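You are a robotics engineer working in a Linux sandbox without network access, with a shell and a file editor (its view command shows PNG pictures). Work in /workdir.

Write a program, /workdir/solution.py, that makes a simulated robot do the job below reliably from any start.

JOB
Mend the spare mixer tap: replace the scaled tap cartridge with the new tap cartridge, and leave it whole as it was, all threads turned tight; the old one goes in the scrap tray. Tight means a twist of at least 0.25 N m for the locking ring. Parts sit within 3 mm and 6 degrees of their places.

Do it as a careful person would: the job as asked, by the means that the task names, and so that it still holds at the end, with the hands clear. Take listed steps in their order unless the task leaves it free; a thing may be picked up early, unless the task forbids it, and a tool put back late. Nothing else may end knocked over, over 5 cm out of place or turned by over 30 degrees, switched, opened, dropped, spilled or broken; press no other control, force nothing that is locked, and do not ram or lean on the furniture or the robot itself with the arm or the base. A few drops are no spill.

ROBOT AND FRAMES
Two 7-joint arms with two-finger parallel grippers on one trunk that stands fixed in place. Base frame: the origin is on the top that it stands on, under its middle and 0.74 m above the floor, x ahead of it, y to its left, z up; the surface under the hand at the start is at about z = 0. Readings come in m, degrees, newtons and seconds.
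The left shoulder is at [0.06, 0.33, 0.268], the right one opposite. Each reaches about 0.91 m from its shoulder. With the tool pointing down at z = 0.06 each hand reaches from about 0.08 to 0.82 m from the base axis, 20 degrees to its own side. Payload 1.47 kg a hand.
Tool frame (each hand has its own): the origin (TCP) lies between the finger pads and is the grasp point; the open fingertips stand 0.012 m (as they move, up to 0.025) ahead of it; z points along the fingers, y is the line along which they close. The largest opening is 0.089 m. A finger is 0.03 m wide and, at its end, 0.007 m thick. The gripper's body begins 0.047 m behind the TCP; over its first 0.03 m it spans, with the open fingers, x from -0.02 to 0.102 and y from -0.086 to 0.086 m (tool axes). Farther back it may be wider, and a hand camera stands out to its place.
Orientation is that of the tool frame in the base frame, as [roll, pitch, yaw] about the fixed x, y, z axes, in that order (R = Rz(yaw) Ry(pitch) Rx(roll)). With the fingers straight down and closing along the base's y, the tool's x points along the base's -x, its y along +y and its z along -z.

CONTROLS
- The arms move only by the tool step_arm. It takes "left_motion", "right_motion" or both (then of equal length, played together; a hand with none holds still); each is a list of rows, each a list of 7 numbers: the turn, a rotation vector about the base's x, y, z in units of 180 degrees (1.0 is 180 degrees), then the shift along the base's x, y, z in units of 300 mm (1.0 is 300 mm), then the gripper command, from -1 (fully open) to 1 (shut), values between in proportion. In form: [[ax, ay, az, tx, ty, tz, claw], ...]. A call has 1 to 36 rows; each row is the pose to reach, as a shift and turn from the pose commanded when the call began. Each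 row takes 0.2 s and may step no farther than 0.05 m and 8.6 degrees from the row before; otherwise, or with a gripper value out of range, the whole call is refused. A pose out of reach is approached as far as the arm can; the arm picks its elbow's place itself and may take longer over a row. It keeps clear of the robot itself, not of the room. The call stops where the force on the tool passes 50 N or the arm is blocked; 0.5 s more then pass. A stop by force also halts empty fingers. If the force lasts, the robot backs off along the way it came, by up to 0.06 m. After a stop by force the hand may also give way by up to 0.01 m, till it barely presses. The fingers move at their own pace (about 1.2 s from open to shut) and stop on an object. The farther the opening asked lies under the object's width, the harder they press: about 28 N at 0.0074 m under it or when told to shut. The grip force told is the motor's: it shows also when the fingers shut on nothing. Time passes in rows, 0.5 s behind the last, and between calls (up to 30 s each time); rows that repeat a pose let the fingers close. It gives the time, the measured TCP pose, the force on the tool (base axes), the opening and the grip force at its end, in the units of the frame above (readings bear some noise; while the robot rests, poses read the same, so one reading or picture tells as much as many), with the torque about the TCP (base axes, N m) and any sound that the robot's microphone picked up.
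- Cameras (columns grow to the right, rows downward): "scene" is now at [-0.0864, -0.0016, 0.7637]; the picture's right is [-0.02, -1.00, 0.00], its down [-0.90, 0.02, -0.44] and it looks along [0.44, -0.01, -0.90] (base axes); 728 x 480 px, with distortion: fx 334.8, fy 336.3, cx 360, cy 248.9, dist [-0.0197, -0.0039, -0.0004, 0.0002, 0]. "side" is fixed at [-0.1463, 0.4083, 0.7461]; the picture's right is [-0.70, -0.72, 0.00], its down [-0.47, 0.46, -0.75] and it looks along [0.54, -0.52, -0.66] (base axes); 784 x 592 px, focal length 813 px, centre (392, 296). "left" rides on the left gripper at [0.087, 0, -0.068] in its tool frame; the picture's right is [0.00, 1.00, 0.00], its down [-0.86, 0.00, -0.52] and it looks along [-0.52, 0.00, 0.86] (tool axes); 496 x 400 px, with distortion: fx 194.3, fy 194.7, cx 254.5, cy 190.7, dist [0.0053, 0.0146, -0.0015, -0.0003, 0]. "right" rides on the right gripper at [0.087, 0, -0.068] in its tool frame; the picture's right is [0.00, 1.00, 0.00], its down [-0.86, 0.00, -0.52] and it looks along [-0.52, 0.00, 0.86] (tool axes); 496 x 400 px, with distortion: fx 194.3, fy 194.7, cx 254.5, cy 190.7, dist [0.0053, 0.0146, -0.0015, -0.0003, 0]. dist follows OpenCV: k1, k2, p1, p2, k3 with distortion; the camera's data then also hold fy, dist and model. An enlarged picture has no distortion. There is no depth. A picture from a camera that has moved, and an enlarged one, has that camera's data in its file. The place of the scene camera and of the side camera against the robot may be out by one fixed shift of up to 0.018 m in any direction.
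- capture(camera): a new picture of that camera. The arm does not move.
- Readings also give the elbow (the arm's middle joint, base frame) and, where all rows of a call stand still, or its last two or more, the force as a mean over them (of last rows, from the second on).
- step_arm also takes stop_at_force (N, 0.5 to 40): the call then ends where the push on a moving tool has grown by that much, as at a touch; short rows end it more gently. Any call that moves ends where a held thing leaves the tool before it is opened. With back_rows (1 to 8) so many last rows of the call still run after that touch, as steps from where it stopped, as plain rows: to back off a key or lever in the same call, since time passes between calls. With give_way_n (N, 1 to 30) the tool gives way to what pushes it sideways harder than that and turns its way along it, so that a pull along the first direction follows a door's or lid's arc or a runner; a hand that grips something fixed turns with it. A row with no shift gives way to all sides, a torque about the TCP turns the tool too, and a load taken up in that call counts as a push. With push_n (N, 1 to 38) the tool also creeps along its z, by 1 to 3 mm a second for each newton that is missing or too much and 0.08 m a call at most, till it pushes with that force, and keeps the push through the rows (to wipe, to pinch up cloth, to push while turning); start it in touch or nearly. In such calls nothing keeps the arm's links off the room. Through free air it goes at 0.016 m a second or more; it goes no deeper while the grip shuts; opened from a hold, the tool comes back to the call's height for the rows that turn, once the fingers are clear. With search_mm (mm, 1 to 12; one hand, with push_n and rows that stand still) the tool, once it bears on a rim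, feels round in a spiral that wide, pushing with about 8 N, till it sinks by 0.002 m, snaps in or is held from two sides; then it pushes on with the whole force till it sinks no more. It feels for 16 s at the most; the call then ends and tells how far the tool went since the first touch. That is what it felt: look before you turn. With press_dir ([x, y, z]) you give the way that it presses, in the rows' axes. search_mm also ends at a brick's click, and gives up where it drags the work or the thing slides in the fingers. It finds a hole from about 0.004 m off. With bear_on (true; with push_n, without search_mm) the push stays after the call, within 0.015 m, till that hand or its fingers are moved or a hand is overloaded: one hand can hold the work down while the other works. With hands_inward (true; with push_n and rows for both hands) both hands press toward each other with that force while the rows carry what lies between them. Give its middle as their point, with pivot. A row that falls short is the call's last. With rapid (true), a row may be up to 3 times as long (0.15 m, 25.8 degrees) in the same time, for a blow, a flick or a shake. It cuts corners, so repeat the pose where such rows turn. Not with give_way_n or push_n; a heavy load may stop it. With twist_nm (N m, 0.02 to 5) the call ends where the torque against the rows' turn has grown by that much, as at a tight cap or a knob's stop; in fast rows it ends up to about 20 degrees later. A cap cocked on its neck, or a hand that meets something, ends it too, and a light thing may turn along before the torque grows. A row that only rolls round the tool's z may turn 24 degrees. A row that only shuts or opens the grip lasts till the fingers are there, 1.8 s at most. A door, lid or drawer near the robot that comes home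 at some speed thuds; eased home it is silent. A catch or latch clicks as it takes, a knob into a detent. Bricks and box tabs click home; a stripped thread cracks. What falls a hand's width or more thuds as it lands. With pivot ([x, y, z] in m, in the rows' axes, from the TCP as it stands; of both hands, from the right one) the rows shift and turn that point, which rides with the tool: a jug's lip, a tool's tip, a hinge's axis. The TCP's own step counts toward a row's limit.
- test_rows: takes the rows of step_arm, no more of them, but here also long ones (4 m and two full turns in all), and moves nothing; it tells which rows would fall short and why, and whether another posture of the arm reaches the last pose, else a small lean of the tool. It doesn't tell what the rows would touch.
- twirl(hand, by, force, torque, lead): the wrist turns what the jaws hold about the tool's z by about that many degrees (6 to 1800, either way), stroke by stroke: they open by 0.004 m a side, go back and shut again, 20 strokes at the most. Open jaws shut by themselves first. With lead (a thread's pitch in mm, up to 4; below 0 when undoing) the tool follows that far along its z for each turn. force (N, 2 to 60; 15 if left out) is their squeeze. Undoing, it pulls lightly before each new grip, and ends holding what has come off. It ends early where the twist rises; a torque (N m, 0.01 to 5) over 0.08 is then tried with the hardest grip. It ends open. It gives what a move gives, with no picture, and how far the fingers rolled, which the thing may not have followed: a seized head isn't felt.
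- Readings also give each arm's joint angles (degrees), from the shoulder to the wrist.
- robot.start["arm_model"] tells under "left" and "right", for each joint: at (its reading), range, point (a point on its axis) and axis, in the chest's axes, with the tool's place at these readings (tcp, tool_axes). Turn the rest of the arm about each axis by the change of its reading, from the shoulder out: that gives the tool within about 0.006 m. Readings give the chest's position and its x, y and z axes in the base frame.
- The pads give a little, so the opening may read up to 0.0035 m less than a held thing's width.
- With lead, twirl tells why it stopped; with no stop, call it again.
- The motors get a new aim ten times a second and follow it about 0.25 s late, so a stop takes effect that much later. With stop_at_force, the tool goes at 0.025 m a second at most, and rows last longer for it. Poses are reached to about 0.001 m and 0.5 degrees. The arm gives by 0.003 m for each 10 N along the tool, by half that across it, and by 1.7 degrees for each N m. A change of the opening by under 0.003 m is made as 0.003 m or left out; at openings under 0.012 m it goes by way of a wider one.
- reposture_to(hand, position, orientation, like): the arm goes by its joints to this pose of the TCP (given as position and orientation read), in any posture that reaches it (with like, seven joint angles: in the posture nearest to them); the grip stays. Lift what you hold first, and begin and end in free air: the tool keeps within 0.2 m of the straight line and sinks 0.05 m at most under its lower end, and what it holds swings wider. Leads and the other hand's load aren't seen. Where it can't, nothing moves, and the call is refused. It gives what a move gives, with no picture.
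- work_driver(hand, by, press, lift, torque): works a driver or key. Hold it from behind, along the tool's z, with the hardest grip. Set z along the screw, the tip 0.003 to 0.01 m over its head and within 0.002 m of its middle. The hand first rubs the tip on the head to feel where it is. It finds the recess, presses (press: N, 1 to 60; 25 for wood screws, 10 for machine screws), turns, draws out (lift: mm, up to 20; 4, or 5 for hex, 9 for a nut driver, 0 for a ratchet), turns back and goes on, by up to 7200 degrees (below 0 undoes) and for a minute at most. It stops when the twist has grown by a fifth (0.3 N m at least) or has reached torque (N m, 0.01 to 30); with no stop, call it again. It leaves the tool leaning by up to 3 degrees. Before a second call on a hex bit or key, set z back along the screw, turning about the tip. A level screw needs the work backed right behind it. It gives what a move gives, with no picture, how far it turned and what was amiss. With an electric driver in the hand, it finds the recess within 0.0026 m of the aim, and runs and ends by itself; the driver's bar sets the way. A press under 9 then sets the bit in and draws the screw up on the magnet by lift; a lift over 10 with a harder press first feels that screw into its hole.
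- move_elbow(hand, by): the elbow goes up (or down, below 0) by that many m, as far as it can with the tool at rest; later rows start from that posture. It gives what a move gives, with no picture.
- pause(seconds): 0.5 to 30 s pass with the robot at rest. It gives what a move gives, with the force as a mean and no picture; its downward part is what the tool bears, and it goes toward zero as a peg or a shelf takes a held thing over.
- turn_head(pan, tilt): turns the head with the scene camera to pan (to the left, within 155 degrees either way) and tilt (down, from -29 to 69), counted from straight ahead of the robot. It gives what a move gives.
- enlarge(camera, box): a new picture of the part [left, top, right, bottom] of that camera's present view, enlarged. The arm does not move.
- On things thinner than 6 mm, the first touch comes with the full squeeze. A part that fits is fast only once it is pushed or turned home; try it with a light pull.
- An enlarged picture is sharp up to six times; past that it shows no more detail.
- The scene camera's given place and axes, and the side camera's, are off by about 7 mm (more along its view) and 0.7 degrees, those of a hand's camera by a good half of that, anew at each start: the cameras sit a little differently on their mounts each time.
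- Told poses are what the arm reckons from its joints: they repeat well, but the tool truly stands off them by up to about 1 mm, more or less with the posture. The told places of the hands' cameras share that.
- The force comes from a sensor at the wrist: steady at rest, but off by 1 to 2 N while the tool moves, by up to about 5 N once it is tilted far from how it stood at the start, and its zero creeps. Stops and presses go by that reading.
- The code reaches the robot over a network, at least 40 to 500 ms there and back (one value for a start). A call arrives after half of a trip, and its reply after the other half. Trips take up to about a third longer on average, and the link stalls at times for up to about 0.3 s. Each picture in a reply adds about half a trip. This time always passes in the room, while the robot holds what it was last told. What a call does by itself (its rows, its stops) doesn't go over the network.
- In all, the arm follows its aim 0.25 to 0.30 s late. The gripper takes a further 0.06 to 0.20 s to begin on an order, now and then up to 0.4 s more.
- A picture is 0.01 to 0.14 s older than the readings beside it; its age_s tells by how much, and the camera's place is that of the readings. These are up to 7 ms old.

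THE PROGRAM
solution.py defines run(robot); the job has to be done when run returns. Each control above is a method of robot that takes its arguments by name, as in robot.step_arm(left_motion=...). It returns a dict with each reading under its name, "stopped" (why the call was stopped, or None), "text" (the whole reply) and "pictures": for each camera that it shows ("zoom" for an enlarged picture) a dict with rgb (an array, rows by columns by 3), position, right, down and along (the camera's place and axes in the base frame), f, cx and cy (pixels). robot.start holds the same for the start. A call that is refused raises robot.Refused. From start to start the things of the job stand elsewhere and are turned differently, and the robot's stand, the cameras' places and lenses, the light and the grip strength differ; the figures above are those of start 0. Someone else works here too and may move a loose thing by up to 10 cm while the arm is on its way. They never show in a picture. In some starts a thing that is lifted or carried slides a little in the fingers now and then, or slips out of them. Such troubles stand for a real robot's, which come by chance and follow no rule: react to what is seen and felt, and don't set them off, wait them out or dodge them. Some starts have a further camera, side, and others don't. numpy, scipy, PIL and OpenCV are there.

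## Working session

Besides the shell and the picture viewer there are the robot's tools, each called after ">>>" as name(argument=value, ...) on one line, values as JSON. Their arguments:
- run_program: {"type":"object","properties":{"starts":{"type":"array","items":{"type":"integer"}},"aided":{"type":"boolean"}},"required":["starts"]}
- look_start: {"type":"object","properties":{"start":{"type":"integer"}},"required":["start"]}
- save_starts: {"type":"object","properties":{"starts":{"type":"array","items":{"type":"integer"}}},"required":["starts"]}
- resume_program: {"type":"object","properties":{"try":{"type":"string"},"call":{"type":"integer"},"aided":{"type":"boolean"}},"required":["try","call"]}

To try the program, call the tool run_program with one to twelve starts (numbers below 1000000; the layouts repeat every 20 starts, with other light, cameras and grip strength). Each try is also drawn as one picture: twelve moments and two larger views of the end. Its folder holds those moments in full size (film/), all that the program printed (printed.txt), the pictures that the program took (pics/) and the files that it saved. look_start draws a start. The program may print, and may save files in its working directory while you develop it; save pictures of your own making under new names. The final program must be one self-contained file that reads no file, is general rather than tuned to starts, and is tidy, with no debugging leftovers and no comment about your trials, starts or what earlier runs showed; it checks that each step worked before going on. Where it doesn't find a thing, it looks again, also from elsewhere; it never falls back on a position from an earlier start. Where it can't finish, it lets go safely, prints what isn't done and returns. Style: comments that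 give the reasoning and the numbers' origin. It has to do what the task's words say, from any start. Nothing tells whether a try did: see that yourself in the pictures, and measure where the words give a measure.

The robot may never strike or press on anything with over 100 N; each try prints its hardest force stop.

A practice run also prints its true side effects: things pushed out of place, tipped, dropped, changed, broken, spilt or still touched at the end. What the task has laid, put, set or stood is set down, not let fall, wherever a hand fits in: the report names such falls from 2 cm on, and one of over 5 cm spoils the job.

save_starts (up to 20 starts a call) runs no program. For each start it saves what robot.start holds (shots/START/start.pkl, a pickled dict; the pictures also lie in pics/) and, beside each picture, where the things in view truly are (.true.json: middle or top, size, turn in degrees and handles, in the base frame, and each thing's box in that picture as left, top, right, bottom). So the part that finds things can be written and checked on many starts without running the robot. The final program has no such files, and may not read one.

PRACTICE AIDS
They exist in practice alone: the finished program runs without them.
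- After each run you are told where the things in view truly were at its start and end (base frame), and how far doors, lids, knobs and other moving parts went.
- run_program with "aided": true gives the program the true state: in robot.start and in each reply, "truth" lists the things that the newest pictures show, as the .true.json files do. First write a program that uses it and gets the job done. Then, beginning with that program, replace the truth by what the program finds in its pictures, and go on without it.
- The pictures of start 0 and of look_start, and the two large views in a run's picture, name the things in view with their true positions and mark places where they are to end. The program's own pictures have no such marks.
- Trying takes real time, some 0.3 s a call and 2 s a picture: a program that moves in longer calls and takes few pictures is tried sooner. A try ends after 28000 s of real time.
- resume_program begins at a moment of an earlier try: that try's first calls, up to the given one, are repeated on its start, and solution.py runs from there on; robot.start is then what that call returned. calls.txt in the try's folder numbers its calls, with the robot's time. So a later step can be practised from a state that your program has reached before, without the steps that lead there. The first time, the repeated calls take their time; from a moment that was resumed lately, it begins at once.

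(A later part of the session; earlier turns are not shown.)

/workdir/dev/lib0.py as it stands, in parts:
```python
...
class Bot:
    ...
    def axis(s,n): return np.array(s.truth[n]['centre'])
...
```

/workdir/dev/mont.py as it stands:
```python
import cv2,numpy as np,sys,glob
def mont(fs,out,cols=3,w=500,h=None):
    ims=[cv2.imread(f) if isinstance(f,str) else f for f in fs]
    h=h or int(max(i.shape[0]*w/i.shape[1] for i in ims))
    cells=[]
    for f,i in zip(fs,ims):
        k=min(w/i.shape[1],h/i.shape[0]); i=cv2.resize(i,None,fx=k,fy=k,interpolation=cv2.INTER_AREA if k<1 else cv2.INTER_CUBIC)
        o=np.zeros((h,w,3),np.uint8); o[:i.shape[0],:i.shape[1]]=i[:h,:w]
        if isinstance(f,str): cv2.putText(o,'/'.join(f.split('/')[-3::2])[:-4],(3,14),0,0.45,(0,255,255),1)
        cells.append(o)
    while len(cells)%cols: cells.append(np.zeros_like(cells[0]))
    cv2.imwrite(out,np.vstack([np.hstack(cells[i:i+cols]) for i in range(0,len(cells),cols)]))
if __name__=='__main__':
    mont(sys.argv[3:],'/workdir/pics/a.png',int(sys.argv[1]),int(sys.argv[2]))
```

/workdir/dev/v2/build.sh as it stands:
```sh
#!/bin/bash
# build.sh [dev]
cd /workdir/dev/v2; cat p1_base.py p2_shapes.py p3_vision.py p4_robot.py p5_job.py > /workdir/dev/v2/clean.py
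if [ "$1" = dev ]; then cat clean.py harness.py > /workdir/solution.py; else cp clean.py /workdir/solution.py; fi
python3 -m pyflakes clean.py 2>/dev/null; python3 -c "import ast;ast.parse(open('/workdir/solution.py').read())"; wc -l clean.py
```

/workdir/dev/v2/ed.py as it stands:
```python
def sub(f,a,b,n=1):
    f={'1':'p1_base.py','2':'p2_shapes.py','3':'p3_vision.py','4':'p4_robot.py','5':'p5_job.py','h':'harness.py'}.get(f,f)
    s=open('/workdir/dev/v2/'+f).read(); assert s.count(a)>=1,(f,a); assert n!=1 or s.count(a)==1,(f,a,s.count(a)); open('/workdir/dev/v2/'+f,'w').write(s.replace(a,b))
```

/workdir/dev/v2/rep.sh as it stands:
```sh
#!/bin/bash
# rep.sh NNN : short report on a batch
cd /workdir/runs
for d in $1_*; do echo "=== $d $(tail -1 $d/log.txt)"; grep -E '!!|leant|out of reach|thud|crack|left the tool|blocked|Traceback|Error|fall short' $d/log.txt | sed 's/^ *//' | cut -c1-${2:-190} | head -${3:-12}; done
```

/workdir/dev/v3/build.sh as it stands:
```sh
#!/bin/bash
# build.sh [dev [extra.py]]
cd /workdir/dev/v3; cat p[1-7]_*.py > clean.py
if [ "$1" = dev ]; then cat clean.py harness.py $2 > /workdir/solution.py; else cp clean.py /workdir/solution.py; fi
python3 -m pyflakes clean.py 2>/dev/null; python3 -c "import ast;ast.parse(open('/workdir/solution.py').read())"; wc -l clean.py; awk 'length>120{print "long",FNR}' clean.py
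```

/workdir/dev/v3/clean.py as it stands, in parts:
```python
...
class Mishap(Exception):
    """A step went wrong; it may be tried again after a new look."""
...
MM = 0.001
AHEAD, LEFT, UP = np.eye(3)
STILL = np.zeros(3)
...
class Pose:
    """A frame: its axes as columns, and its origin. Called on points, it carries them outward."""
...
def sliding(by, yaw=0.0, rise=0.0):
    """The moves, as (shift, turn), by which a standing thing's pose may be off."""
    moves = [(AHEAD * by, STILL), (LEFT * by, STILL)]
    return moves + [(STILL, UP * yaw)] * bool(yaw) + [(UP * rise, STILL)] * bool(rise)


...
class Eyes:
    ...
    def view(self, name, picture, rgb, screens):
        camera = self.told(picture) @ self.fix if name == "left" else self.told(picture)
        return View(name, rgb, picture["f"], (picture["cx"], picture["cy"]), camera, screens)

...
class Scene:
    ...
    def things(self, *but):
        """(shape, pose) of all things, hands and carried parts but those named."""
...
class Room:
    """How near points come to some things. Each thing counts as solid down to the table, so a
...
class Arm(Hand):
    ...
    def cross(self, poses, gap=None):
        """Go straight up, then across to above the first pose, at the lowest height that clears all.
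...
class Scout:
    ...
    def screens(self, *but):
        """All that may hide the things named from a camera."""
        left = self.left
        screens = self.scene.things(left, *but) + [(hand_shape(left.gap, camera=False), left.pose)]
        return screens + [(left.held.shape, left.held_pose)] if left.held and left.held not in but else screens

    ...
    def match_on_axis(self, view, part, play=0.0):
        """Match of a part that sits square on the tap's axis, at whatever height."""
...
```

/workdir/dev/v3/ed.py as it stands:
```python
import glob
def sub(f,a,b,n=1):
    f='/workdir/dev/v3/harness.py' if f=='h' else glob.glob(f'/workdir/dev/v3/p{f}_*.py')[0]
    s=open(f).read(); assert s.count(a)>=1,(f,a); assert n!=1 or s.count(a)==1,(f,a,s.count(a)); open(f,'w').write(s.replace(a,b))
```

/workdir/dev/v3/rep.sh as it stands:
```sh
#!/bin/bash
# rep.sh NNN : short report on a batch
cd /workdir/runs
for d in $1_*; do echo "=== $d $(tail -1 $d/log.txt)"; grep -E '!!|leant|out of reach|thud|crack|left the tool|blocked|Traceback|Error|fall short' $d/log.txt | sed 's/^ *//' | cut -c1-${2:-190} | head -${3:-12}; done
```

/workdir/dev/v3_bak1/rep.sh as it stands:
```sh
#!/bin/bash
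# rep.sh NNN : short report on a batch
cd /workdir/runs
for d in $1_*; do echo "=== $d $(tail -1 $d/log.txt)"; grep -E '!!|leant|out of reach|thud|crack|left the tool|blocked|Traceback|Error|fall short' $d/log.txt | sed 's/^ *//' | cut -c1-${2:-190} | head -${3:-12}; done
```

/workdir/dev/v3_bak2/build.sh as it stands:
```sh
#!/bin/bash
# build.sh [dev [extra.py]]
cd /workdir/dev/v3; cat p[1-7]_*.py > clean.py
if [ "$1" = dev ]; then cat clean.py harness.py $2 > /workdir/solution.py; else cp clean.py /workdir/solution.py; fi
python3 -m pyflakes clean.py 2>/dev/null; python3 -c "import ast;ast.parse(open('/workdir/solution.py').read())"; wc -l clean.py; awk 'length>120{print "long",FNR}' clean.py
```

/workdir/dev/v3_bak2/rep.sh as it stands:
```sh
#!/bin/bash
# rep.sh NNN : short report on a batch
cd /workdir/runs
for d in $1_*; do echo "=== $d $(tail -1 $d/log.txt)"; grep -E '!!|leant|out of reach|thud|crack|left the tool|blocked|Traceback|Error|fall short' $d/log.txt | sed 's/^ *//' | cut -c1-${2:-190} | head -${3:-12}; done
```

```bash
cd /workdir/dev/v3 && cat > e1.py <<'E'
from ed import sub
sub('6','''        """Measure the tap's axis. Gives the view."""''','''        """Measure the tap's axis, and give the view. A part that is left out may hide most of the tap;
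        then it is that part's own match which has to bear the measurement out."""''')
sub('6','''        if match.score < 0.22:
            raise Mishap("the tap is not where it was")
        self.scene.tap = match.pose
        return view''','''        if match.score < (0.1 if without else 0.27):
            raise Mishap("the tap is not where it was")
        self.scene.tap = match.pose
        return view''')
sub('6','''        """Match of a part that sits square on the tap's axis, at whatever height."""
        tap, view.screens = self.scene.tap, self.screens(part)''','''        """Match of a part that sits square on the tap's axis, at whatever height. It may be a little
        to one side; a shift toward the camera would pass for one in height, and needs play."""
        tap, across, view.screens = self.scene.tap, view.camera.rot[:, 0], self.screens(part)''')
sub('6','''        moves, stances = [(UP * 0.001, STILL)] + sliding(play / 3) * bool(play), [Pose(tap.rot)]
''','''        moves = [(UP * MM, STILL), (across * MM / 2, STILL)] + [(np.cross(UP, across) * MM, STILL)] * bool(play)
        stances = [Pose(tap.rot)]
''')
sub('6','self.match_on_axis(view, part, 0.002)','self.match_on_axis(view, part, 0.004)')
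sub('7','''        room = Room(self.scene.things("tap", right))''','''        room = Room(self.scene.things("tap", right, *filter(self.scene.lies_on_tap, self.scene.loose)))''')
E
python3 e1.py && ./build.sh dev; cd /workdir/runs; for s in 40 41 42 43 44 45 46 47 48 49 50 51; do grep -A6 -m1 'seek(tap' 027_start$s/log.txt | grep '~ v' | sed -E 's/.*(search|refine).*s=([0-9.]+).*/\2/' | tr '\n' ' '; echo -n '| '; done; echo; cd /workdir/dev/v3; python3 replay.py 027_start40 027_start41 027_start48 027_start49 -m measure_on_tap,examine_tap | cut -c1-170
```

```text
2002 clean.py
0.36 0.55 | 0.37 0.62 | 0.35 0.55 | 0.27 0.43 | 0.34 0.64 | 0.39 0.57 | 0.25 0.36 | 0.39 0.58 | 0.38 0.60 | 0.36 0.56 | 0.28 0.47 | 0.37 0.59 | 
start40 56 measure_on_tap tap handle | old (245.5,86.2,165.9|-89.9,0.0) s=0.71 | new (245.5,86.2,165.9|-90.0,0.0) s=0.71 |  1.7s
start40 83 measure_on_tap dome cover | old (245.7,86.1,134.6|-89.8,0.0) s=0.79 | new (245.7,86.2,134.6|-89.8,0.0) s=0.79 |  0.7s
start40 112 measure_on_tap locking ring | old (245.8,86.0,136.7|-89.8,0.0) s=0.59 | new (245.8,86.0,136.7|-89.8,0.0) s=0.59 |  0.7s
start40 161 measure_on_tap scaled cartridge | old (245.1,85.8,112.1|-89.8,0.0) s=0.28 | new (245.4,85.3,112.1|-89.8,0.0) s=0.51 |  0.6s
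start40 181 examine_tap scaled cartridge | old (245.4,84.7,112.5|-89.5,0.0) s=0.56 | new (245.4,84.7,112.5|-89.5,0.0) s=0.56 |  2.3s
start40 195 measure_on_tap scaled cartridge | old (245.3,84.9,112.1|-90.2,0.0) s=0.54 | new (245.4,84.9,112.2|-90.2,0.0) s=0.56 |  0.6s
start40 305 measure_on_tap new cartridge | old (245.2,85.0,113.5|-90.2,0.0) s=0.61 | new (244.9,84.8,113.5|-90.2,0.0) s=0.75 |  0.5s
start40 391 measure_on_tap locking ring | old (244.6,85.1,137.4|-90.2,0.0) s=0.55 | new (244.5,84.8,137.5|-90.2,0.0) s=0.57 |  0.7s
start40 463 measure_on_tap dome cover | old (244.5,85.7,133.1|-90.2,0.0) s=0.67 | new (244.6,85.7,133.2|-90.2,0.0) s=0.68 |  0.7s
start40 508 measure_on_tap tap handle | old (244.8,85.1,0.0|-89.9,0.0) s=0.21 | new (244.8,85.1,166.1|-90.6,0.0) s=0.79 |  1.7s
start40 518 examine_tap tap handle | old (244.8,84.9,166.5|-91.0,0.0) s=0.68 | new (244.8,84.9,166.5|-91.0,0.0) s=0.68 |  15.3s
start40 522 measure_on_tap tap handle | old (245.1,84.8,0.0|-89.7,0.0) s=0.20 | new (245.0,84.8,166.2|-90.6,0.0) s=0.80 |  1.9s
start40 532 examine_tap tap handle | old (244.6,85.1,166.3|-90.9,0.0) s=0.68 | new (244.6,85.1,166.3|-90.9,0.0) s=0.68 |  15.6s
start40 536 measure_on_tap tap handle | old (245.0,84.6,0.0|-89.6,0.0) s=0.19 | new (244.9,84.7,166.2|-90.6,0.0) s=0.81 |  1.7s
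start40 546 examine_tap tap handle | old (244.5,85.1,166.4|-91.0,0.0) s=0.68 | new (244.5,85.1,166.4|-91.0,0.0) s=0.68 |  14.8s
start40 550 measure_on_tap tap handle | old (244.9,84.8,0.0|-89.6,0.0) s=0.19 | new (244.9,84.8,166.1|-90.6,0.0) s=0.81 |  1.7s
start40 560 examine_tap tap handle | old (244.4,85.2,166.3|-90.9,0.0) s=0.68 | new (244.4,85.2,166.3|-90.9,0.0) s=0.68 |  14.6s
start40 564 measure_on_tap tap handle | old (244.8,84.9,0.0|-89.7,0.0) s=0.21 | new (244.7,85.0,166.4|-90.6,0.0) s=0.81 |  1.7s
start40 574 examine_tap tap handle | old (244.6,84.9,166.3|-91.0,0.0) s=0.69 | new (244.6,84.9,166.3|-90.9,0.0) s=0.69 |  15.5s
start40 578 measure_on_tap tap handle | old (244.8,84.7,0.0|-89.5,0.0) s=0.21 | new (244.8,84.8,166.1|-90.6,0.0) s=0.79 |  1.7s
start40 588 examine_tap tap handle | old (244.7,85.0,166.3|-91.0,0.0) s=0.67 | new (244.7,85.0,166.4|-91.0,0.0) s=0.67 |  15.2s
start40 592 measure_on_tap tap handle | old (244.9,85.0,0.0|-89.5,0.0) s=0.20 | new (244.7,85.0,166.3|-90.6,0.0) s=0.80 |  1.7s
start40 602 examine_tap tap handle | old (244.6,84.7,166.3|-90.9,0.0) s=0.67 | new (244.6,84.7,166.3|-90.9,0.0) s=0.67 |  14.3s
start40 606 measure_on_tap tap handle | old (245.0,84.9,-0.0|-89.5,0.0) s=0.20 | new (244.9,84.9,166.2|-90.6,0.0) s=0.80 |  1.7s
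start41 58 measure_on_tap tap handle | old (302.9,129.7,166.3|-109.1,0.0) s=0.51 | new (303.2,129.7,166.4|-109.9,0.0) s=0.58 |  1.7s
start41 91 measure_on_tap dome cover | old (303.0,129.6,134.8|-109.6,0.0) s=0.76 | new (303.1,129.5,134.8|-109.6,0.0) s=0.77 |  0.7s
start41 117 measure_on_tap locking ring | old (303.1,129.7,136.9|-109.6,0.0) s=0.58 | new (303.1,129.6,136.9|-109.6,0.0) s=0.58 |  0.7s
start41 168 measure_on_tap scaled cartridge | old (302.9,129.7,112.6|-109.6,0.0) s=0.59 | new (302.9,129.6,112.6|-109.6,0.0) s=0.59 |  0.6s
start41 277 measure_on_tap new cartridge | old (303.2,129.6,113.0|-109.6,0.0) s=0.64 | new (303.1,129.4,113.1|-109.6,0.0) s=0.69 |  0.5s
start41 365 measure_on_tap locking ring | old (302.3,130.0,137.2|-109.6,0.0) s=0.50 | new (302.6,129.8,137.2|-109.6,0.0) s=0.54 |  0.6s
start41 405 measure_on_tap dome cover | old (302.1,129.8,133.6|-109.6,0.0) s=0.74 | new (302.1,129.8,133.7|-109.6,0.0) s=0.74 |  0.7s
start41 469 measure_on_tap tap handle | old (302.3,129.3,0.0|-110.9,0.0) s=0.20 | new (302.3,129.3,166.4|-111.5,0.0) s=0.79 |  1.7s
start41 479 examine_tap tap handle | old (299.4,127.2,171.2|-112.0,0.0) s=0.43 | new (302.3,129.4,166.2|-112.1,0.7) s=0.69 |  14.7s
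start48 56 measure_on_tap tap handle | old (257.2,83.2,166.3|-77.1,0.0) s=0.67 | new (257.1,83.2,166.3|-76.9,0.0) s=0.69 |  1.7s
start48 83 measure_on_tap dome cover | old (257.5,83.2,134.8|-76.9,0.0) s=0.74 | new (257.5,83.1,134.9|-76.9,0.0) s=0.75 |  0.7s
start48 108 measure_on_tap locking ring | old (256.9,83.1,137.0|-76.9,0.0) s=0.57 | new (256.9,83.1,137.0|-76.9,0.0) s=0.58 |  0.7s
start48 158 measure_on_tap scaled cartridge | old (257.5,83.0,112.4|-76.9,0.0) s=0.48 | new (257.6,83.1,112.4|-76.9,0.0) s=0.49 |  0.6s
start48 265 measure_on_tap new cartridge | old (257.8,83.2,113.1|-76.9,0.0) s=0.65 | new (257.6,83.1,113.0|-76.9,0.0) s=0.67 |  0.5s
start48 359 measure_on_tap locking ring | old (257.4,83.4,136.6|-76.9,0.0) s=0.48 | new (257.6,83.3,136.6|-76.9,0.0) s=0.48 |  0.6s
start48 412 measure_on_tap dome cover | old (257.7,83.1,134.4|-76.9,0.0) s=0.67 | new (257.8,83.2,134.5|-76.9,0.0) s=0.68 |  0.7s
start48 460 measure_on_tap tap handle | old (257.8,83.2,0.0|-76.9,0.0) s=0.18 | new (257.8,83.2,166.4|-76.7,0.0) s=0.79 |  1.6s
start48 470 examine_tap tap handle | old (257.4,83.1,166.2|-77.2,0.0) s=0.71 | new (257.4,83.1,166.2|-77.3,0.0) s=0.71 |  14.7s
start48 474 measure_on_tap tap handle | old (257.7,83.1,0.0|-79.0,0.0) s=0.17 | new (257.7,83.0,166.5|-76.7,0.0) s=0.78 |  1.6s
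start48 484 examine_tap tap handle | old (258.0,83.3,166.0|-77.2,0.0) s=0.69 | new (258.0,83.3,166.0|-77.2,0.0) s=0.69 |  14.2s
start48 488 measure_on_tap tap handle | old (257.7,83.0,166.3|-76.8,0.0) s=0.76 | new (257.7,83.1,166.1|-76.8,0.0) s=0.78 |  1.6s
start48 535 measure_on_tap tap handle | old (257.7,83.1,0.0|-79.3,0.0) s=0.16 | new (257.7,83.1,166.6|-76.8,0.0) s=0.76 |  1.6s
start48 546 examine_tap tap handle | old (257.7,83.1,166.0|-77.3,0.0) s=0.69 | new (257.7,83.1,166.0|-77.2,0.0) s=0.69 |  13.9s
start48 550 measure_on_tap tap handle | old (257.8,83.0,0.0|-79.4,0.0) s=0.15 | new (257.8,83.0,166.5|-76.8,0.0) s=0.76 |  1.5s
start48 561 examine_tap tap handle | old (257.6,83.1,166.1|-77.3,0.0) s=0.72 | new (257.7,83.2,166.0|-77.3,0.0) s=0.73 |  13.2s
start48 565 measure_on_tap tap handle | old (257.7,82.7,0.0|-78.7,0.0) s=0.16 | new (257.6,82.9,166.4|-76.8,0.0) s=0.77 |  1.5s
start48 576 examine_tap tap handle | old (257.6,83.3,166.0|-77.3,0.0) s=0.68 | new (257.6,83.2,166.1|-77.3,0.0) s=0.68 |  13.1s
start48 580 measure_on_tap tap handle | old (257.8,82.9,166.7|-76.8,0.0) s=0.79 | new (257.8,83.0,166.6|-76.8,0.0) s=0.78 |  1.5s
start48 622 measure_on_tap tap handle | old (257.4,82.9,0.0|-79.1,0.0) s=0.16 | new (257.5,83.0,166.5|-76.8,0.0) s=0.76 |  1.5s
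start48 633 examine_tap tap handle | old (257.6,83.2,165.8|-77.2,0.0) s=0.69 | new (257.6,83.2,165.8|-77.2,0.0) s=0.69 |  13.7s
start48 637 measure_on_tap tap handle | old (257.8,83.0,0.0|-79.3,0.0) s=0.16 | new (257.9,82.9,166.6|-76.8,0.0) s=0.76 |  1.6s
start48 648 examine_tap tap handle | old (257.7,83.2,166.2|-77.2,0.0) s=0.69 | new (257.7,83.2,166.2|-77.2,0.0) s=0.69 |  14.3s
start48 652 measure_on_tap tap handle | old (257.8,82.8,0.0|-79.2,0.0) s=0.19 | new (257.8,82.7,166.7|-76.9,0.0) s=0.77 |  1.5s
start49 56 measure_on_tap tap handle | old (297.2,71.1,166.7|-75.6,0.0) s=0.68 | new (297.3,71.1,166.7|-75.8,0.0) s=0.69 |  1.6s
start49 84 measure_on_tap dome cover | old (297.3,71.2,134.4|-75.9,0.0) s=0.76 | new (297.3,71.2,134.5|-75.9,0.0) s=0.76 |  0.8s
start49 110 measure_on_tap locking ring | old (297.6,70.9,136.8|-75.9,0.0) s=0.58 | new (297.6,71.0,136.7|-75.9,0.0) s=0.58 |  0.7s
start49 158 measure_on_tap scaled cartridge | old (297.6,71.1,112.7|-75.9,0.0) s=0.42 | new (297.6,70.8,112.7|-75.9,0.0) s=0.51 |  0.5s
start49 270 measure_on_tap new cartridge | old (297.6,71.5,113.3|-75.9,0.0) s=0.43 | new (297.1,71.1,113.3|-75.9,0.0) s=0.70 |  0.5s
start49 347 measure_on_tap locking ring | old (297.0,71.8,136.9|-75.9,0.0) s=0.52 | new (297.0,71.4,137.1|-75.9,0.0) s=0.59 |  0.7s
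start49 388 measure_on_tap dome cover | old (296.8,71.7,133.4|-75.9,0.0) s=0.70 | new (296.9,71.8,133.3|-75.9,0.0) s=0.73 |  0.7s
start49 451 measure_on_tap tap handle | old (297.3,71.3,0.0|-74.8,0.0) s=0.19 | new (297.2,71.2,166.4|-74.8,0.0) s=0.81 |  1.6s
start49 461 examine_tap tap handle | old (296.9,71.5,166.6|-75.7,0.0) s=0.69 | new (297.1,71.6,166.4|-75.8,0.0) s=0.67 |  14.6s
start49 465 measure_on_tap tap handle | old (297.3,71.3,0.0|-74.1,0.0) s=0.19 | new (297.2,71.3,166.3|-75.0,0.0) s=0.78 |  1.6s
start49 475 examine_tap tap handle | old (297.2,71.4,166.5|-75.7,0.0) s=0.69 | new (297.2,71.4,166.5|-75.7,0.0) s=0.69 |  14.7s
start49 479 measure_on_tap tap handle | old (297.1,71.2,166.3|-75.0,0.0) s=0.78 | new (297.1,71.2,166.3|-75.0,0.0) s=0.78 |  1.5s
start49 529 measure_on_tap tap handle | old (297.2,71.4,166.3|-75.0,0.0) s=0.78 | new (297.2,71.4,166.3|-75.0,0.0) s=0.78 |  1.5s
```

```bash
cd /workdir/runs; sed -n '/put_on(new cart/,/put_on(locking/p' 027_start42/log.txt | grep -E '~ v' | cut -c1-100; grep -n -m3 -A4 'seek(new cart' 027_start42/log.txt | cut -c1-120; ls 027_start42/pics | head -20
```

```text
        ~ v0222 search <(423.0,220.4,4.0|0.0,0.0) s=0.79> 2nd 0.09 0.2s
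      ~ v0230 search <(268.1,80.7,0.0|-108.8,0.0) s=0.53> 2nd 0.16 0.2s
      ~ v0232 search <(266.4,80.3,184.5|-35.2,0.3) s=0.64> 2nd 0.00 0.3s
      ~ v0232 refine <(266.4,80.3,184.5|-35.2,0.3) s=0.64>
        ~ v0278 search <(268.4,81.0,0.0|-108.8,0.0) s=0.62> 2nd 0.16 0.2s
      ~ v0278 search <(268.4,81.0,113.1|-108.8,0.0) s=0.49> 2nd 0.09 0.2s
33:  15 seek(new cartridge,Shape,[(0.0,0.0,0.0|0.0,0.0)],None,0.35,0.006)
34-    15 let_tap_go()
35-    ~ v0016 search <(427.0,217.4,4.0|0.0,0.0) s=0.40> 2nd 0.17 0.8s
36-    ~ v0017 refine <(425.1,216.3,4.0|0.0,0.0) s=0.61>
37-    -> (425.1,216.3,4.0|0.0,0.0)
000_left.json
000_left.png
000_right.json
000_right.png
000_scene.json
000_scene.png
000_side.json
000_side.png
007_scene.json
007_scene.png
008_zoom.json
008_zoom.png
009_scene.json
009_scene.png
010_zoom.json
010_zoom.png
011_scene.json
011_scene.png
012_zoom.json
012_zoom.png
```

```bash
cd /workdir/runs; grep -E 'seek\(Shape' -A6 027_start42/log.txt | grep '~ v' | head -3 | cut -c1-100; python3 /workdir/dev/mont.py 3 560 027_start42/raw0222.png 027_start42/raw0232.png 027_start42/raw0278.png 027_start42/raw0017.png 027_start42/raw0166.png 027_start42/raw0008.png
```

```text
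    ~ v0006 search <(516.2,39.5,0.0|-87.2,0.0) s=0.57> 2nd 0.27 2.0s
    ~ v0008 search <(738.9,128.6,0.0|-0.4,0.0) s=0.87> 2nd 0.87 0.9s
    ~ v0009 refine <(738.5,135.9,0.0|-0.3,0.0) s=0.91>
```

View /workdir/pics/a.png

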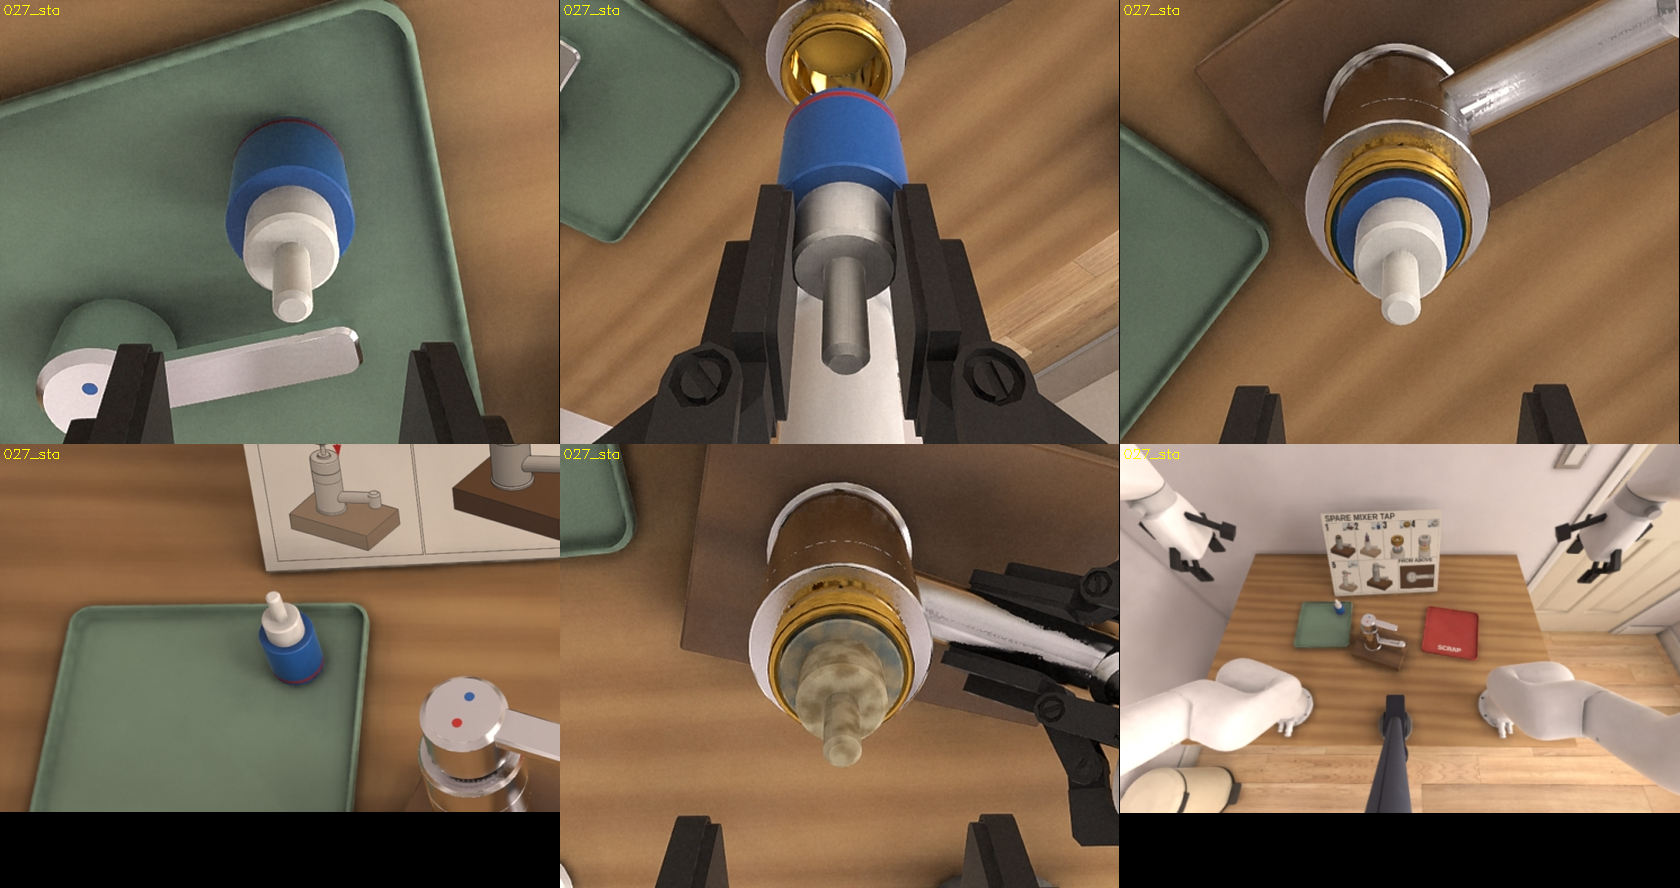

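>>> run_program(starts=[52,53,54,55,56,57,58,59,60,61,62,63])

```text
start 52: the program ran to its end; ended at 1048 s after 564 calls; force stops 0; side effects: none; picture: runs/028_start52/film.png
truly, at the start (base frame, m): spare mixer tap middle [0.173, 0.06, 0.074], turned -97.0 degrees; new tap cartridge middle [0.357, 0.219, 0.042], turned -89.0 degrees; dome cover middle [0.177, 0.09, 0.148], turned -97.0 degrees; tap handle middle [0.173, 0.057, 0.182], turned -97.0 degrees; scrap tray top [0.278, -0.205, 0.004], turned -88.0 degrees; leaflet middle [0.544, 0.043, 0.133], turned -82.0 degrees; parts tray middle [0.301, 0.273, 0.006], turned -89.0 degrees; scrap tray middle [0.278, -0.205, 0.006], turned -88.0 degrees
truly, at the end (base frame, m): spare mixer tap middle [0.175, 0.062, 0.074], turned -98.0 degrees; new tap cartridge middle [0.179, 0.092, 0.15], turned -124.0 degrees; locking ring middle [0.179, 0.092, 0.146], turned -107.0 degrees; dome cover middle [0.179, 0.092, 0.148], turned -155.0 degrees; tap handle middle [0.176, 0.059, 0.182], turned -96.0 degrees; scaled tap cartridge middle [0.28, -0.201, 0.042], turned 150.0 degrees; scrap tray top [0.278, -0.205, 0.004], turned -88.0 degrees; parts tray middle [0.301, 0.273, 0.006], turned -89.0 degrees; scrap tray middle [0.278, -0.205, 0.006], turned -88.0 degrees
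The tap has its new cartridge and is whole again; the old one is in the scrap tray.

start 53: the program ran to its end; ended at 863 s after 477 calls; force stops 0; side effects: none; picture: runs/028_start53/film.png
truly, at the start (base frame, m): spare mixer tap middle [0.234, 0.003, 0.074], turned -104.0 degrees; new tap cartridge middle [0.427, 0.195, 0.042], turned -96.0 degrees; dome cover middle [0.241, 0.032, 0.148], turned -104.0 degrees; tap handle middle [0.233, 0.0, 0.182], turned -104.0 degrees; scrap tray top [0.37, -0.26, 0.004], turned -88.0 degrees; leaflet middle [0.606, -0.1, 0.133], turned -96.0 degrees; parts tray middle [0.378, 0.255, 0.006], turned -96.0 degrees; scrap tray middle [0.37, -0.26, 0.006], turned -88.0 degrees
truly, at the end (base frame, m): spare mixer tap middle [0.234, 0.003, 0.074], turned -104.0 degrees; new tap cartridge middle [0.241, 0.032, 0.15], turned -139.0 degrees; locking ring middle [0.241, 0.032, 0.146], turned -108.0 degrees; dome cover middle [0.241, 0.032, 0.148], turned -72.0 degrees; tap handle middle [0.234, -0.001, 0.182], turned -103.0 degrees; scaled tap cartridge middle [0.372, -0.258, 0.042], turned -151.0 degrees; scrap tray top [0.37, -0.26, 0.004], turned -88.0 degrees; scrap tray middle [0.37, -0.26, 0.006], turned -88.0 degrees; parts tray middle [0.378, 0.255, 0.006], turned -96.0 degrees
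The tap has its new cartridge and is whole again; the old one is in the scrap tray.

start 54: the program ran to its end; ended at 852 s after 448 calls; force stops 0; side effects: none; picture: runs/028_start54/film.png
truly, at the start (base frame, m): spare mixer tap middle [0.335, -0.008, 0.074], turned -41.0 degrees; new tap cartridge middle [0.378, 0.184, 0.042], turned -97.0 degrees; dome cover middle [0.312, 0.012, 0.148], turned -41.0 degrees; tap handle middle [0.337, -0.01, 0.182], turned -41.0 degrees; scrap tray top [0.295, -0.245, 0.004], turned -91.0 degrees; scrap tray middle [0.295, -0.245, 0.006], turned -91.0 degrees; leaflet middle [0.566, -0.036, 0.133], turned -92.0 degrees; parts tray middle [0.33, 0.245, 0.006], turned -97.0 degrees
truly, at the end (base frame, m): spare mixer tap middle [0.335, -0.008, 0.074], turned -41.0 degrees; new tap cartridge middle [0.312, 0.013, 0.15], turned -117.0 degrees; locking ring middle [0.312, 0.012, 0.146], turned -33.0 degrees; dome cover middle [0.312, 0.012, 0.148], turned 85.0 degrees; tap handle middle [0.337, -0.01, 0.182], turned -42.0 degrees; scaled tap cartridge middle [0.296, -0.243, 0.042], turned -153.0 degrees; scrap tray top [0.295, -0.245, 0.004], turned -91.0 degrees; parts tray middle [0.33, 0.245, 0.006], turned -97.0 degrees; scrap tray middle [0.295, -0.245, 0.006], turned -91.0 degrees
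The tap has its new cartridge and is whole again; the old one is in the scrap tray.

start 55: the program ran to its end; ended at 833 s after 453 calls; force stops 0; side effects: none; picture: runs/028_start55/film.png
truly, at the start (base frame, m): spare mixer tap middle [0.191, 0.059, 0.074], turned -89.0 degrees; new tap cartridge middle [0.414, 0.246, 0.042], turned -84.0 degrees; dome cover middle [0.191, 0.089, 0.148], turned -89.0 degrees; tap handle middle [0.192, 0.056, 0.182], turned -89.0 degrees; scrap tray top [0.33, -0.183, 0.004], turned -93.0 degrees; leaflet middle [0.605, -0.009, 0.133], turned -84.0 degrees; parts tray middle [0.354, 0.295, 0.006], turned -84.0 degrees
truly, at the end (base frame, m): spare mixer tap middle [0.191, 0.06, 0.074], turned -89.0 degrees; new tap cartridge middle [0.191, 0.09, 0.15], turned -131.0 degrees; locking ring middle [0.191, 0.09, 0.146], turned 61.0 degrees; dome cover middle [0.191, 0.09, 0.148], turned 120.0 degrees; tap handle middle [0.191, 0.056, 0.182], turned -89.0 degrees; scaled tap cartridge middle [0.331, -0.182, 0.042], turned 119.0 degrees; scrap tray top [0.33, -0.183, 0.004], turned -93.0 degrees; parts tray middle [0.354, 0.295, 0.006], turned -84.0 degrees; scrap tray middle [0.33, -0.183, 0.006], turned -93.0 degrees
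The tap has its new cartridge and is whole again; the old one is in the scrap tray.

start 56: the program ran to its end; ended at 748 s after 453 calls; force stops 0; side effects: none; picture: runs/028_start56/film.png
truly, at the start (base frame, m): spare mixer tap middle [0.332, 0.056, 0.074], turned -85.0 degrees; new tap cartridge middle [0.42, 0.257, 0.042], turned -81.0 degrees; dome cover middle [0.329, 0.086, 0.148], turned -85.0 degrees; tap handle middle [0.332, 0.052, 0.182], turned -85.0 degrees; scrap tray top [0.353, -0.218, 0.004], turned -101.0 degrees; parts tray middle [0.357, 0.302, 0.006], turned -81.0 degrees; leaflet middle [0.589, 0.061, 0.133], turned -90.0 degrees
truly, at the end (base frame, m): spare mixer tap middle [0.332, 0.056, 0.074], turned -85.0 degrees; new tap cartridge middle [0.33, 0.086, 0.15], turned -94.0 degrees; dome cover middle [0.33, 0.086, 0.148], turned 168.0 degrees; tap handle middle [0.332, 0.052, 0.182], turned -85.0 degrees; scaled tap cartridge middle [0.355, -0.217, 0.042], turned 121.0 degrees; scrap tray top [0.353, -0.218, 0.004], turned -101.0 degrees; parts tray middle [0.358, 0.303, 0.006], turned -81.0 degrees; scrap tray middle [0.353, -0.218, 0.006], turned -101.0 degrees
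The tap has its new cartridge and is whole again; the old one is in the scrap tray.

start 57: the program ran to its end; ended at 831 s after 477 calls; force stops 0; side effects: none; picture: runs/028_start57/film.png
truly, at the start (base frame, m): spare mixer tap middle [0.272, -0.056, 0.074], turned -100.0 degrees; new tap cartridge middle [0.351, 0.161, 0.042], turned -98.0 degrees; dome cover middle [0.277, -0.026, 0.148], turned -100.0 degrees; tap handle middle [0.271, -0.059, 0.182], turned -100.0 degrees; scrap tray top [0.303, -0.32, 0.004], turned -63.0 degrees; leaflet middle [0.562, -0.142, 0.133], turned -92.0 degrees; scrap tray middle [0.303, -0.32, 0.006], turned -63.0 degrees
truly, at the end (base frame, m): spare mixer tap middle [0.271, -0.055, 0.074], turned -101.0 degrees; new tap cartridge middle [0.276, -0.026, 0.15], turned -127.0 degrees; dome cover middle [0.277, -0.026, 0.148], turned -44.0 degrees; tap handle middle [0.271, -0.059, 0.182], turned -100.0 degrees; scaled tap cartridge middle [0.27, -0.277, 0.042], turned -150.0 degrees; scrap tray top [0.303, -0.32, 0.004], turned -63.0 degrees; scrap tray middle [0.303, -0.32, 0.006], turned -63.0 degrees; parts tray middle [0.304, 0.223, 0.006], turned -98.0 degrees
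The tap has its new cartridge and is whole again; the old one is in the scrap tray.

start 58: the program ran to its end; ended at 831 s after 466 calls; force stops 0; side effects: none; picture: runs/028_start58/film.png
truly, at the start (base frame, m): spare mixer tap middle [0.267, 0.063, 0.074], turned -85.0 degrees; new tap cartridge middle [0.408, 0.251, 0.042], turned -89.0 degrees; dome cover middle [0.264, 0.093, 0.148], turned -85.0 degrees; tap handle middle [0.267, 0.06, 0.182], turned -85.0 degrees; scrap tray top [0.335, -0.161, 0.004], turned -94.0 degrees; parts tray middle [0.353, 0.305, 0.006], turned -89.0 degrees; leaflet middle [0.599, -0.014, 0.133], turned -97.0 degrees; scrap tray middle [0.335, -0.161, 0.006], turned -94.0 degrees
truly, at the end (base frame, m): spare mixer tap middle [0.266, 0.064, 0.074], turned -84.0 degrees; new tap cartridge middle [0.263, 0.094, 0.15], turned -126.0 degrees; locking ring middle [0.263, 0.094, 0.146], turned -79.0 degrees; dome cover middle [0.263, 0.094, 0.148], turned 146.0 degrees; tap handle middle [0.268, 0.06, 0.182], turned -83.0 degrees; scaled tap cartridge middle [0.335, -0.16, 0.042], turned -149.0 degrees; scrap tray top [0.335, -0.161, 0.004], turned -94.0 degrees; parts tray middle [0.353, 0.305, 0.006], turned -89.0 degrees
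The tap has its new cartridge and is whole again; the old one is in the scrap tray.

start 59: the program ran to its end; ended at 788 s after 456 calls; force stops 0; side effects: none; picture: runs/028_start59/film.png
truly, at the start (base frame, m): spare mixer tap middle [0.267, 0.038, 0.074], turned -87.0 degrees; new tap cartridge middle [0.415, 0.24, 0.042], turned -80.0 degrees; dome cover middle [0.265, 0.068, 0.148], turned -87.0 degrees; tap handle middle [0.267, 0.035, 0.182], turned -87.0 degrees; scrap tray top [0.35, -0.196, 0.004], turned -84.0 degrees; parts tray middle [0.352, 0.285, 0.006], turned -80.0 degrees; leaflet middle [0.602, 0.029, 0.133], turned -84.0 degrees; scrap tray middle [0.35, -0.196, 0.006], turned -84.0 degrees
truly, at the end (base frame, m): spare mixer tap middle [0.267, 0.038, 0.074], turned -87.0 degrees; new tap cartridge middle [0.265, 0.069, 0.15], turned -87.0 degrees; locking ring middle [0.265, 0.068, 0.146], turned -90.0 degrees; dome cover middle [0.265, 0.068, 0.148], turned 129.0 degrees; tap handle middle [0.267, 0.035, 0.182], turned -86.0 degrees; scaled tap cartridge middle [0.35, -0.195, 0.042], turned -149.0 degrees; scrap tray top [0.35, -0.196, 0.004], turned -84.0 degrees; parts tray middle [0.352, 0.285, 0.006], turned -80.0 degrees; scrap tray middle [0.35, -0.196, 0.006], turned -84.0 degrees
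The tap has its new cartridge and is whole again; the old one is in the scrap tray.

start 60: the program ran to its end; ended at 846 s after 464 calls; force stops 0; side effects: none; picture: runs/028_start60/film.png
truly, at the start (base frame, m): spare mixer tap middle [0.246, 0.057, 0.074], turned -90.0 degrees; new tap cartridge middle [0.339, 0.224, 0.042], turned -92.0 degrees; dome cover middle [0.246, 0.087, 0.148], turned -90.0 degrees; tap handle middle [0.246, 0.053, 0.182], turned -90.0 degrees; scrap tray top [0.278, -0.184, 0.004], turned -87.0 degrees; leaflet middle [0.548, 0.03, 0.133], turned -81.0 degrees; parts tray middle [0.286, 0.28, 0.006], turned -92.0 degrees; scrap tray middle [0.278, -0.184, 0.006], turned -87.0 degrees
truly, at the end (base frame, m): spare mixer tap middle [0.246, 0.055, 0.074], turned -90.0 degrees; new tap cartridge middle [0.246, 0.085, 0.15], turned -130.0 degrees; locking ring middle [0.245, 0.085, 0.146], turned -109.0 degrees; dome cover middle [0.245, 0.085, 0.148], turned 159.0 degrees; tap handle middle [0.245, 0.052, 0.182], turned -91.0 degrees; scaled tap cartridge middle [0.278, -0.183, 0.042], turned 178.0 degrees; scrap tray top [0.278, -0.184, 0.004], turned -87.0 degrees; parts tray middle [0.286, 0.28, 0.006], turned -92.0 degrees; scrap tray middle [0.278, -0.184, 0.006], turned -87.0 degrees
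The tap has its new cartridge and is whole again; the old one is in the scrap tray.

start 61: the program ran to its end; ended at 753 s after 459 calls; force stops 0; side effects: none; picture: runs/028_start61/film.png
truly, at the start (base frame, m): spare mixer tap middle [0.292, 0.102, 0.074], turned -110.0 degrees; new tap cartridge middle [0.399, 0.294, 0.042], turned -99.0 degrees; dome cover middle [0.303, 0.13, 0.148], turned -110.0 degrees; tap handle middle [0.291, 0.098, 0.182], turned -110.0 degrees; scrap tray top [0.337, -0.159, 0.004], turned -90.0 degrees; leaflet middle [0.596, 0.117, 0.133], turned -90.0 degrees; scrap tray middle [0.337, -0.159, 0.006], turned -90.0 degrees
truly, at the end (base frame, m): spare mixer tap middle [0.292, 0.102, 0.074], turned -110.0 degrees; new tap cartridge middle [0.302, 0.131, 0.15], turned -140.0 degrees; dome cover middle [0.302, 0.131, 0.148], turned 152.0 degrees; tap handle middle [0.291, 0.099, 0.182], turned -109.0 degrees; scaled tap cartridge middle [0.338, -0.158, 0.042], turned 121.0 degrees; scrap tray top [0.337, -0.159, 0.004], turned -90.0 degrees; parts tray middle [0.353, 0.357, 0.006], turned -99.0 degrees
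The tap has its new cartridge and is whole again; the old one is in the scrap tray.

start 62: the program ran to its end; ended at 856 s after 474 calls; force stops 0; side effects: none; picture: runs/028_start62/film.png
truly, at the start (base frame, m): spare mixer tap middle [0.26, 0.052, 0.074], turned -109.0 degrees; new tap cartridge middle [0.424, 0.22, 0.042], turned -89.0 degrees; dome cover middle [0.269, 0.08, 0.148], turned -109.0 degrees; tap handle middle [0.258, 0.048, 0.182], turned -109.0 degrees; scrap tray top [0.334, -0.205, 0.004], turned -100.0 degrees; parts tray middle [0.368, 0.274, 0.006], turned -89.0 degrees; leaflet middle [0.61, 0.048, 0.133], turned -86.0 degrees; scrap tray middle [0.334, -0.205, 0.006], turned -100.0 degrees
truly, at the end (base frame, m): spare mixer tap middle [0.259, 0.052, 0.074], turned -108.0 degrees; new tap cartridge middle [0.269, 0.081, 0.15], turned -125.0 degrees; dome cover middle [0.269, 0.08, 0.148], turned 117.0 degrees; tap handle middle [0.26, 0.048, 0.182], turned -105.0 degrees; scaled tap cartridge middle [0.335, -0.205, 0.042], turned -179.0 degrees; scrap tray top [0.334, -0.205, 0.004], turned -100.0 degrees; parts tray middle [0.367, 0.274, 0.006], turned -89.0 degrees; scrap tray middle [0.334, -0.205, 0.006], turned -100.0 degrees
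The tap has its new cartridge and is whole again; the old one is in the scrap tray.

start 63: the program ran to its end; ended at 767 s after 451 calls; force stops 0; side effects: none; picture: runs/028_start63/film.png
truly, at the start (base frame, m): spare mixer tap middle [0.322, 0.151, 0.074], turned -83.0 degrees; new tap cartridge middle [0.315, 0.37, 0.042], turned -85.0 degrees; dome cover middle [0.318, 0.181, 0.148], turned -83.0 degrees; tap handle middle [0.322, 0.147, 0.182], turned -83.0 degrees; scrap tray top [0.234, -0.105, 0.004], turned -78.0 degrees; leaflet middle [0.514, 0.119, 0.133], turned -92.0 degrees; parts tray middle [0.255, 0.42, 0.006], turned -85.0 degrees
truly, at the end (base frame, m): spare mixer tap middle [0.322, 0.151, 0.074], turned -83.0 degrees; new tap cartridge middle [0.318, 0.181, 0.15], turned -131.0 degrees; locking ring middle [0.318, 0.181, 0.146], turned -92.0 degrees; dome cover middle [0.318, 0.181, 0.148], turned -174.0 degrees; tap handle middle [0.322, 0.148, 0.182], turned -84.0 degrees; scaled tap cartridge middle [0.234, -0.103, 0.042], turned 150.0 degrees; scrap tray top [0.234, -0.105, 0.004], turned -78.0 degrees; parts tray middle [0.255, 0.42, 0.006], turned -85.0 degrees
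The tap has its new cartridge and is whole again; the old one is in the scrap tray.
```

```bash
cd /workdir/dev/v3 && ./rep.sh 028 170 14; cd /workdir/runs; for d in 028_*; do echo "== $d"; grep -E "tighten|heard" $d/log.txt | sed 's/^ *//' | cut -c1-50 | tr '\n' ';'; echo; sed -n '/ tighten()/,/-> /p' $d/log.txt | grep -oE 'T=[-0-9.]+' | tr '\n' ' '; echo; done
```

```text
=== 028_start52 END calls 564 cpu 88.432986709
# 205 move_elbow ['right hand out of reach, approached as far as the arm can: row 1']
!! 323 Mishap: the locking ring did not come down to its thread | at (178.1,89.7,175.0|56.3,178.1) gap 0.0476
# 382 move_elbow ['right hand out of reach, approached as far as the arm can: row 1']
# 564 move_elbow ['left hand out of reach, approached as far as the arm can: row 1']
=== 028_start53 END calls 477 cpu 88.71207566
# 49 test_rows ["right hand would fall short: row 3, 4, 5 (row 3: the arm would meet the robot's body; short by 0.048 m and 0.0 degrees; another posture of the arm rea"]
=== 028_start54 END calls 448 cpu 80.340943063
=== 028_start55 END calls 453 cpu 90.8923814
=== 028_start56 END calls 453 cpu 90.231558372
# 453 move_elbow ['left hand out of reach, approached as far as the arm can: row 1']
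=== 028_start57 END calls 477 cpu 81.94388488
=== 028_start58 END calls 466 cpu 88.329377295
=== 028_start59 END calls 456 cpu 89.278136673
=== 028_start60 END calls 464 cpu 82.049268726
=== 028_start61 END calls 459 cpu 90.524190931
# 459 move_elbow ['left hand out of reach, approached as far as the arm can: row 1']
=== 028_start62 END calls 474 cpu 89.884013393
# 202 move_elbow ['right hand out of reach, approached as far as the arm can: row 1']
=== 028_start63 END calls 451 cpu 79.983521035
== 028_start52
# 76 step_arm ['heard: pop'];# 102 step_arm ['heard: pop'];446 tighten();# 492 step_arm ['heard: snap'];# 552 step_arm ['heard: snap'];
T=0.25 T=0.24 T=0.26 T=0.18 T=0.14 T=0.14 T=0.20 T=0.11 T=0.44 T=0.43 
== 028_start53
# 72 step_arm ['heard: pop'];# 97 step_arm ['heard: pop'];333 tighten();# 398 step_arm ['heard: snap'];# 466 step_arm ['heard: snap'];
T=0.07 T=0.09 T=0.23 T=0.04 T=0.06 T=0.19 T=0.21 T=0.41 T=0.62 T=0.26 T=0.65 T=0.34 
== 028_start54
# 68 step_arm ['heard: pop'];# 96 step_arm ['heard: pop'];328 tighten();# 390 step_arm ['heard: snap'];# 436 step_arm ['heard: snap'];
T=0.18 T=0.21 T=0.14 T=0.11 T=0.10 T=0.09 T=0.42 T=0.20 T=0.36 T=0.19 T=0.35 T=0.46 
== 028_start55
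# 74 step_arm ['heard: pop'];# 104 step_arm ['heard: pop'];339 tighten();# 400 step_arm ['heard: snap'];# 442 step_arm ['heard: snap'];
T=0.17 T=0.30 T=0.36 T=0.35 T=0.26 T=0.29 T=0.21 T=0.17 T=0.31 T=0.16 T=0.51 T=0.24 T=0.65 T=0.50 
== 028_start56
# 68 step_arm ['heard: pop'];# 95 step_arm ['heard: pop'];336 tighten();# 394 step_arm ['heard: snap'];# 441 step_arm ['heard: snap'];
T=0.42 T=0.27 T=0.55 T=0.30 T=0.45 T=0.19 
== 028_start57
# 75 step_arm ['heard: pop'];# 102 step_arm ['heard: pop'];348 tighten();# 400 step_arm ['heard: snap'];# 465 step_arm ['heard: snap'];
T=0.38 T=0.02 T=0.38 T=0.27 T=0.45 T=0.22 T=0.26 T=0.33 T=0.41 T=0.24 T=0.57 T=0.44 
== 028_start58
# 70 step_arm ['heard: pop'];# 94 step_arm ['heard: pop'];339 tighten();# 389 step_arm ['heard: snap'];# 455 step_arm ['heard: snap'];
T=0.13 T=-0.10 T=0.24 T=0.09 T=0.36 T=-0.09 T=0.39 T=0.29 T=0.38 T=0.39 T=0.70 T=0.41 T=0.75 T=0.70 
== 028_start59
# 67 step_arm ['heard: pop'];# 94 step_arm ['heard: pop'];336 tighten();# 399 step_arm ['heard: snap'];# 444 step_arm ['heard: snap'];
T=0.37 T=0.01 T=0.34 T=0.04 T=0.40 T=0.31 T=0.64 T=0.31 T=0.54 T=0.45 
== 028_start60
# 68 step_arm ['heard: pop'];# 94 step_arm ['heard: pop'];341 tighten();# 386 step_arm ['heard: snap'];# 453 step_arm ['heard: snap'];
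T=0.32 T=0.31 T=0.43 T=0.38 T=0.53 T=0.37 
== 028_start61
# 71 step_arm ['heard: pop'];# 98 step_arm ['heard: pop'];339 tighten();# 384 step_arm ['heard: snap'];# 447 step_arm ['heard: snap'];
T=0.35 T=0.25 T=0.09 T=0.31 T=0.41 T=0.32 T=0.58 T=0.45 
== 028_start62
# 70 step_arm ['heard: pop'];# 97 step_arm ['heard: pop'];341 tighten();# 399 step_arm ['heard: snap'];# 463 step_arm ['heard: snap'];
T=0.45 T=0.47 
== 028_start63
# 73 step_arm ['heard: pop'];# 102 step_arm ['heard: pop'];337 tighten();# 395 step_arm ['heard: snap'];# 438 step_arm ['heard: snap'];
T=0.33 T=0.22 T=0.45 T=0.47 
```

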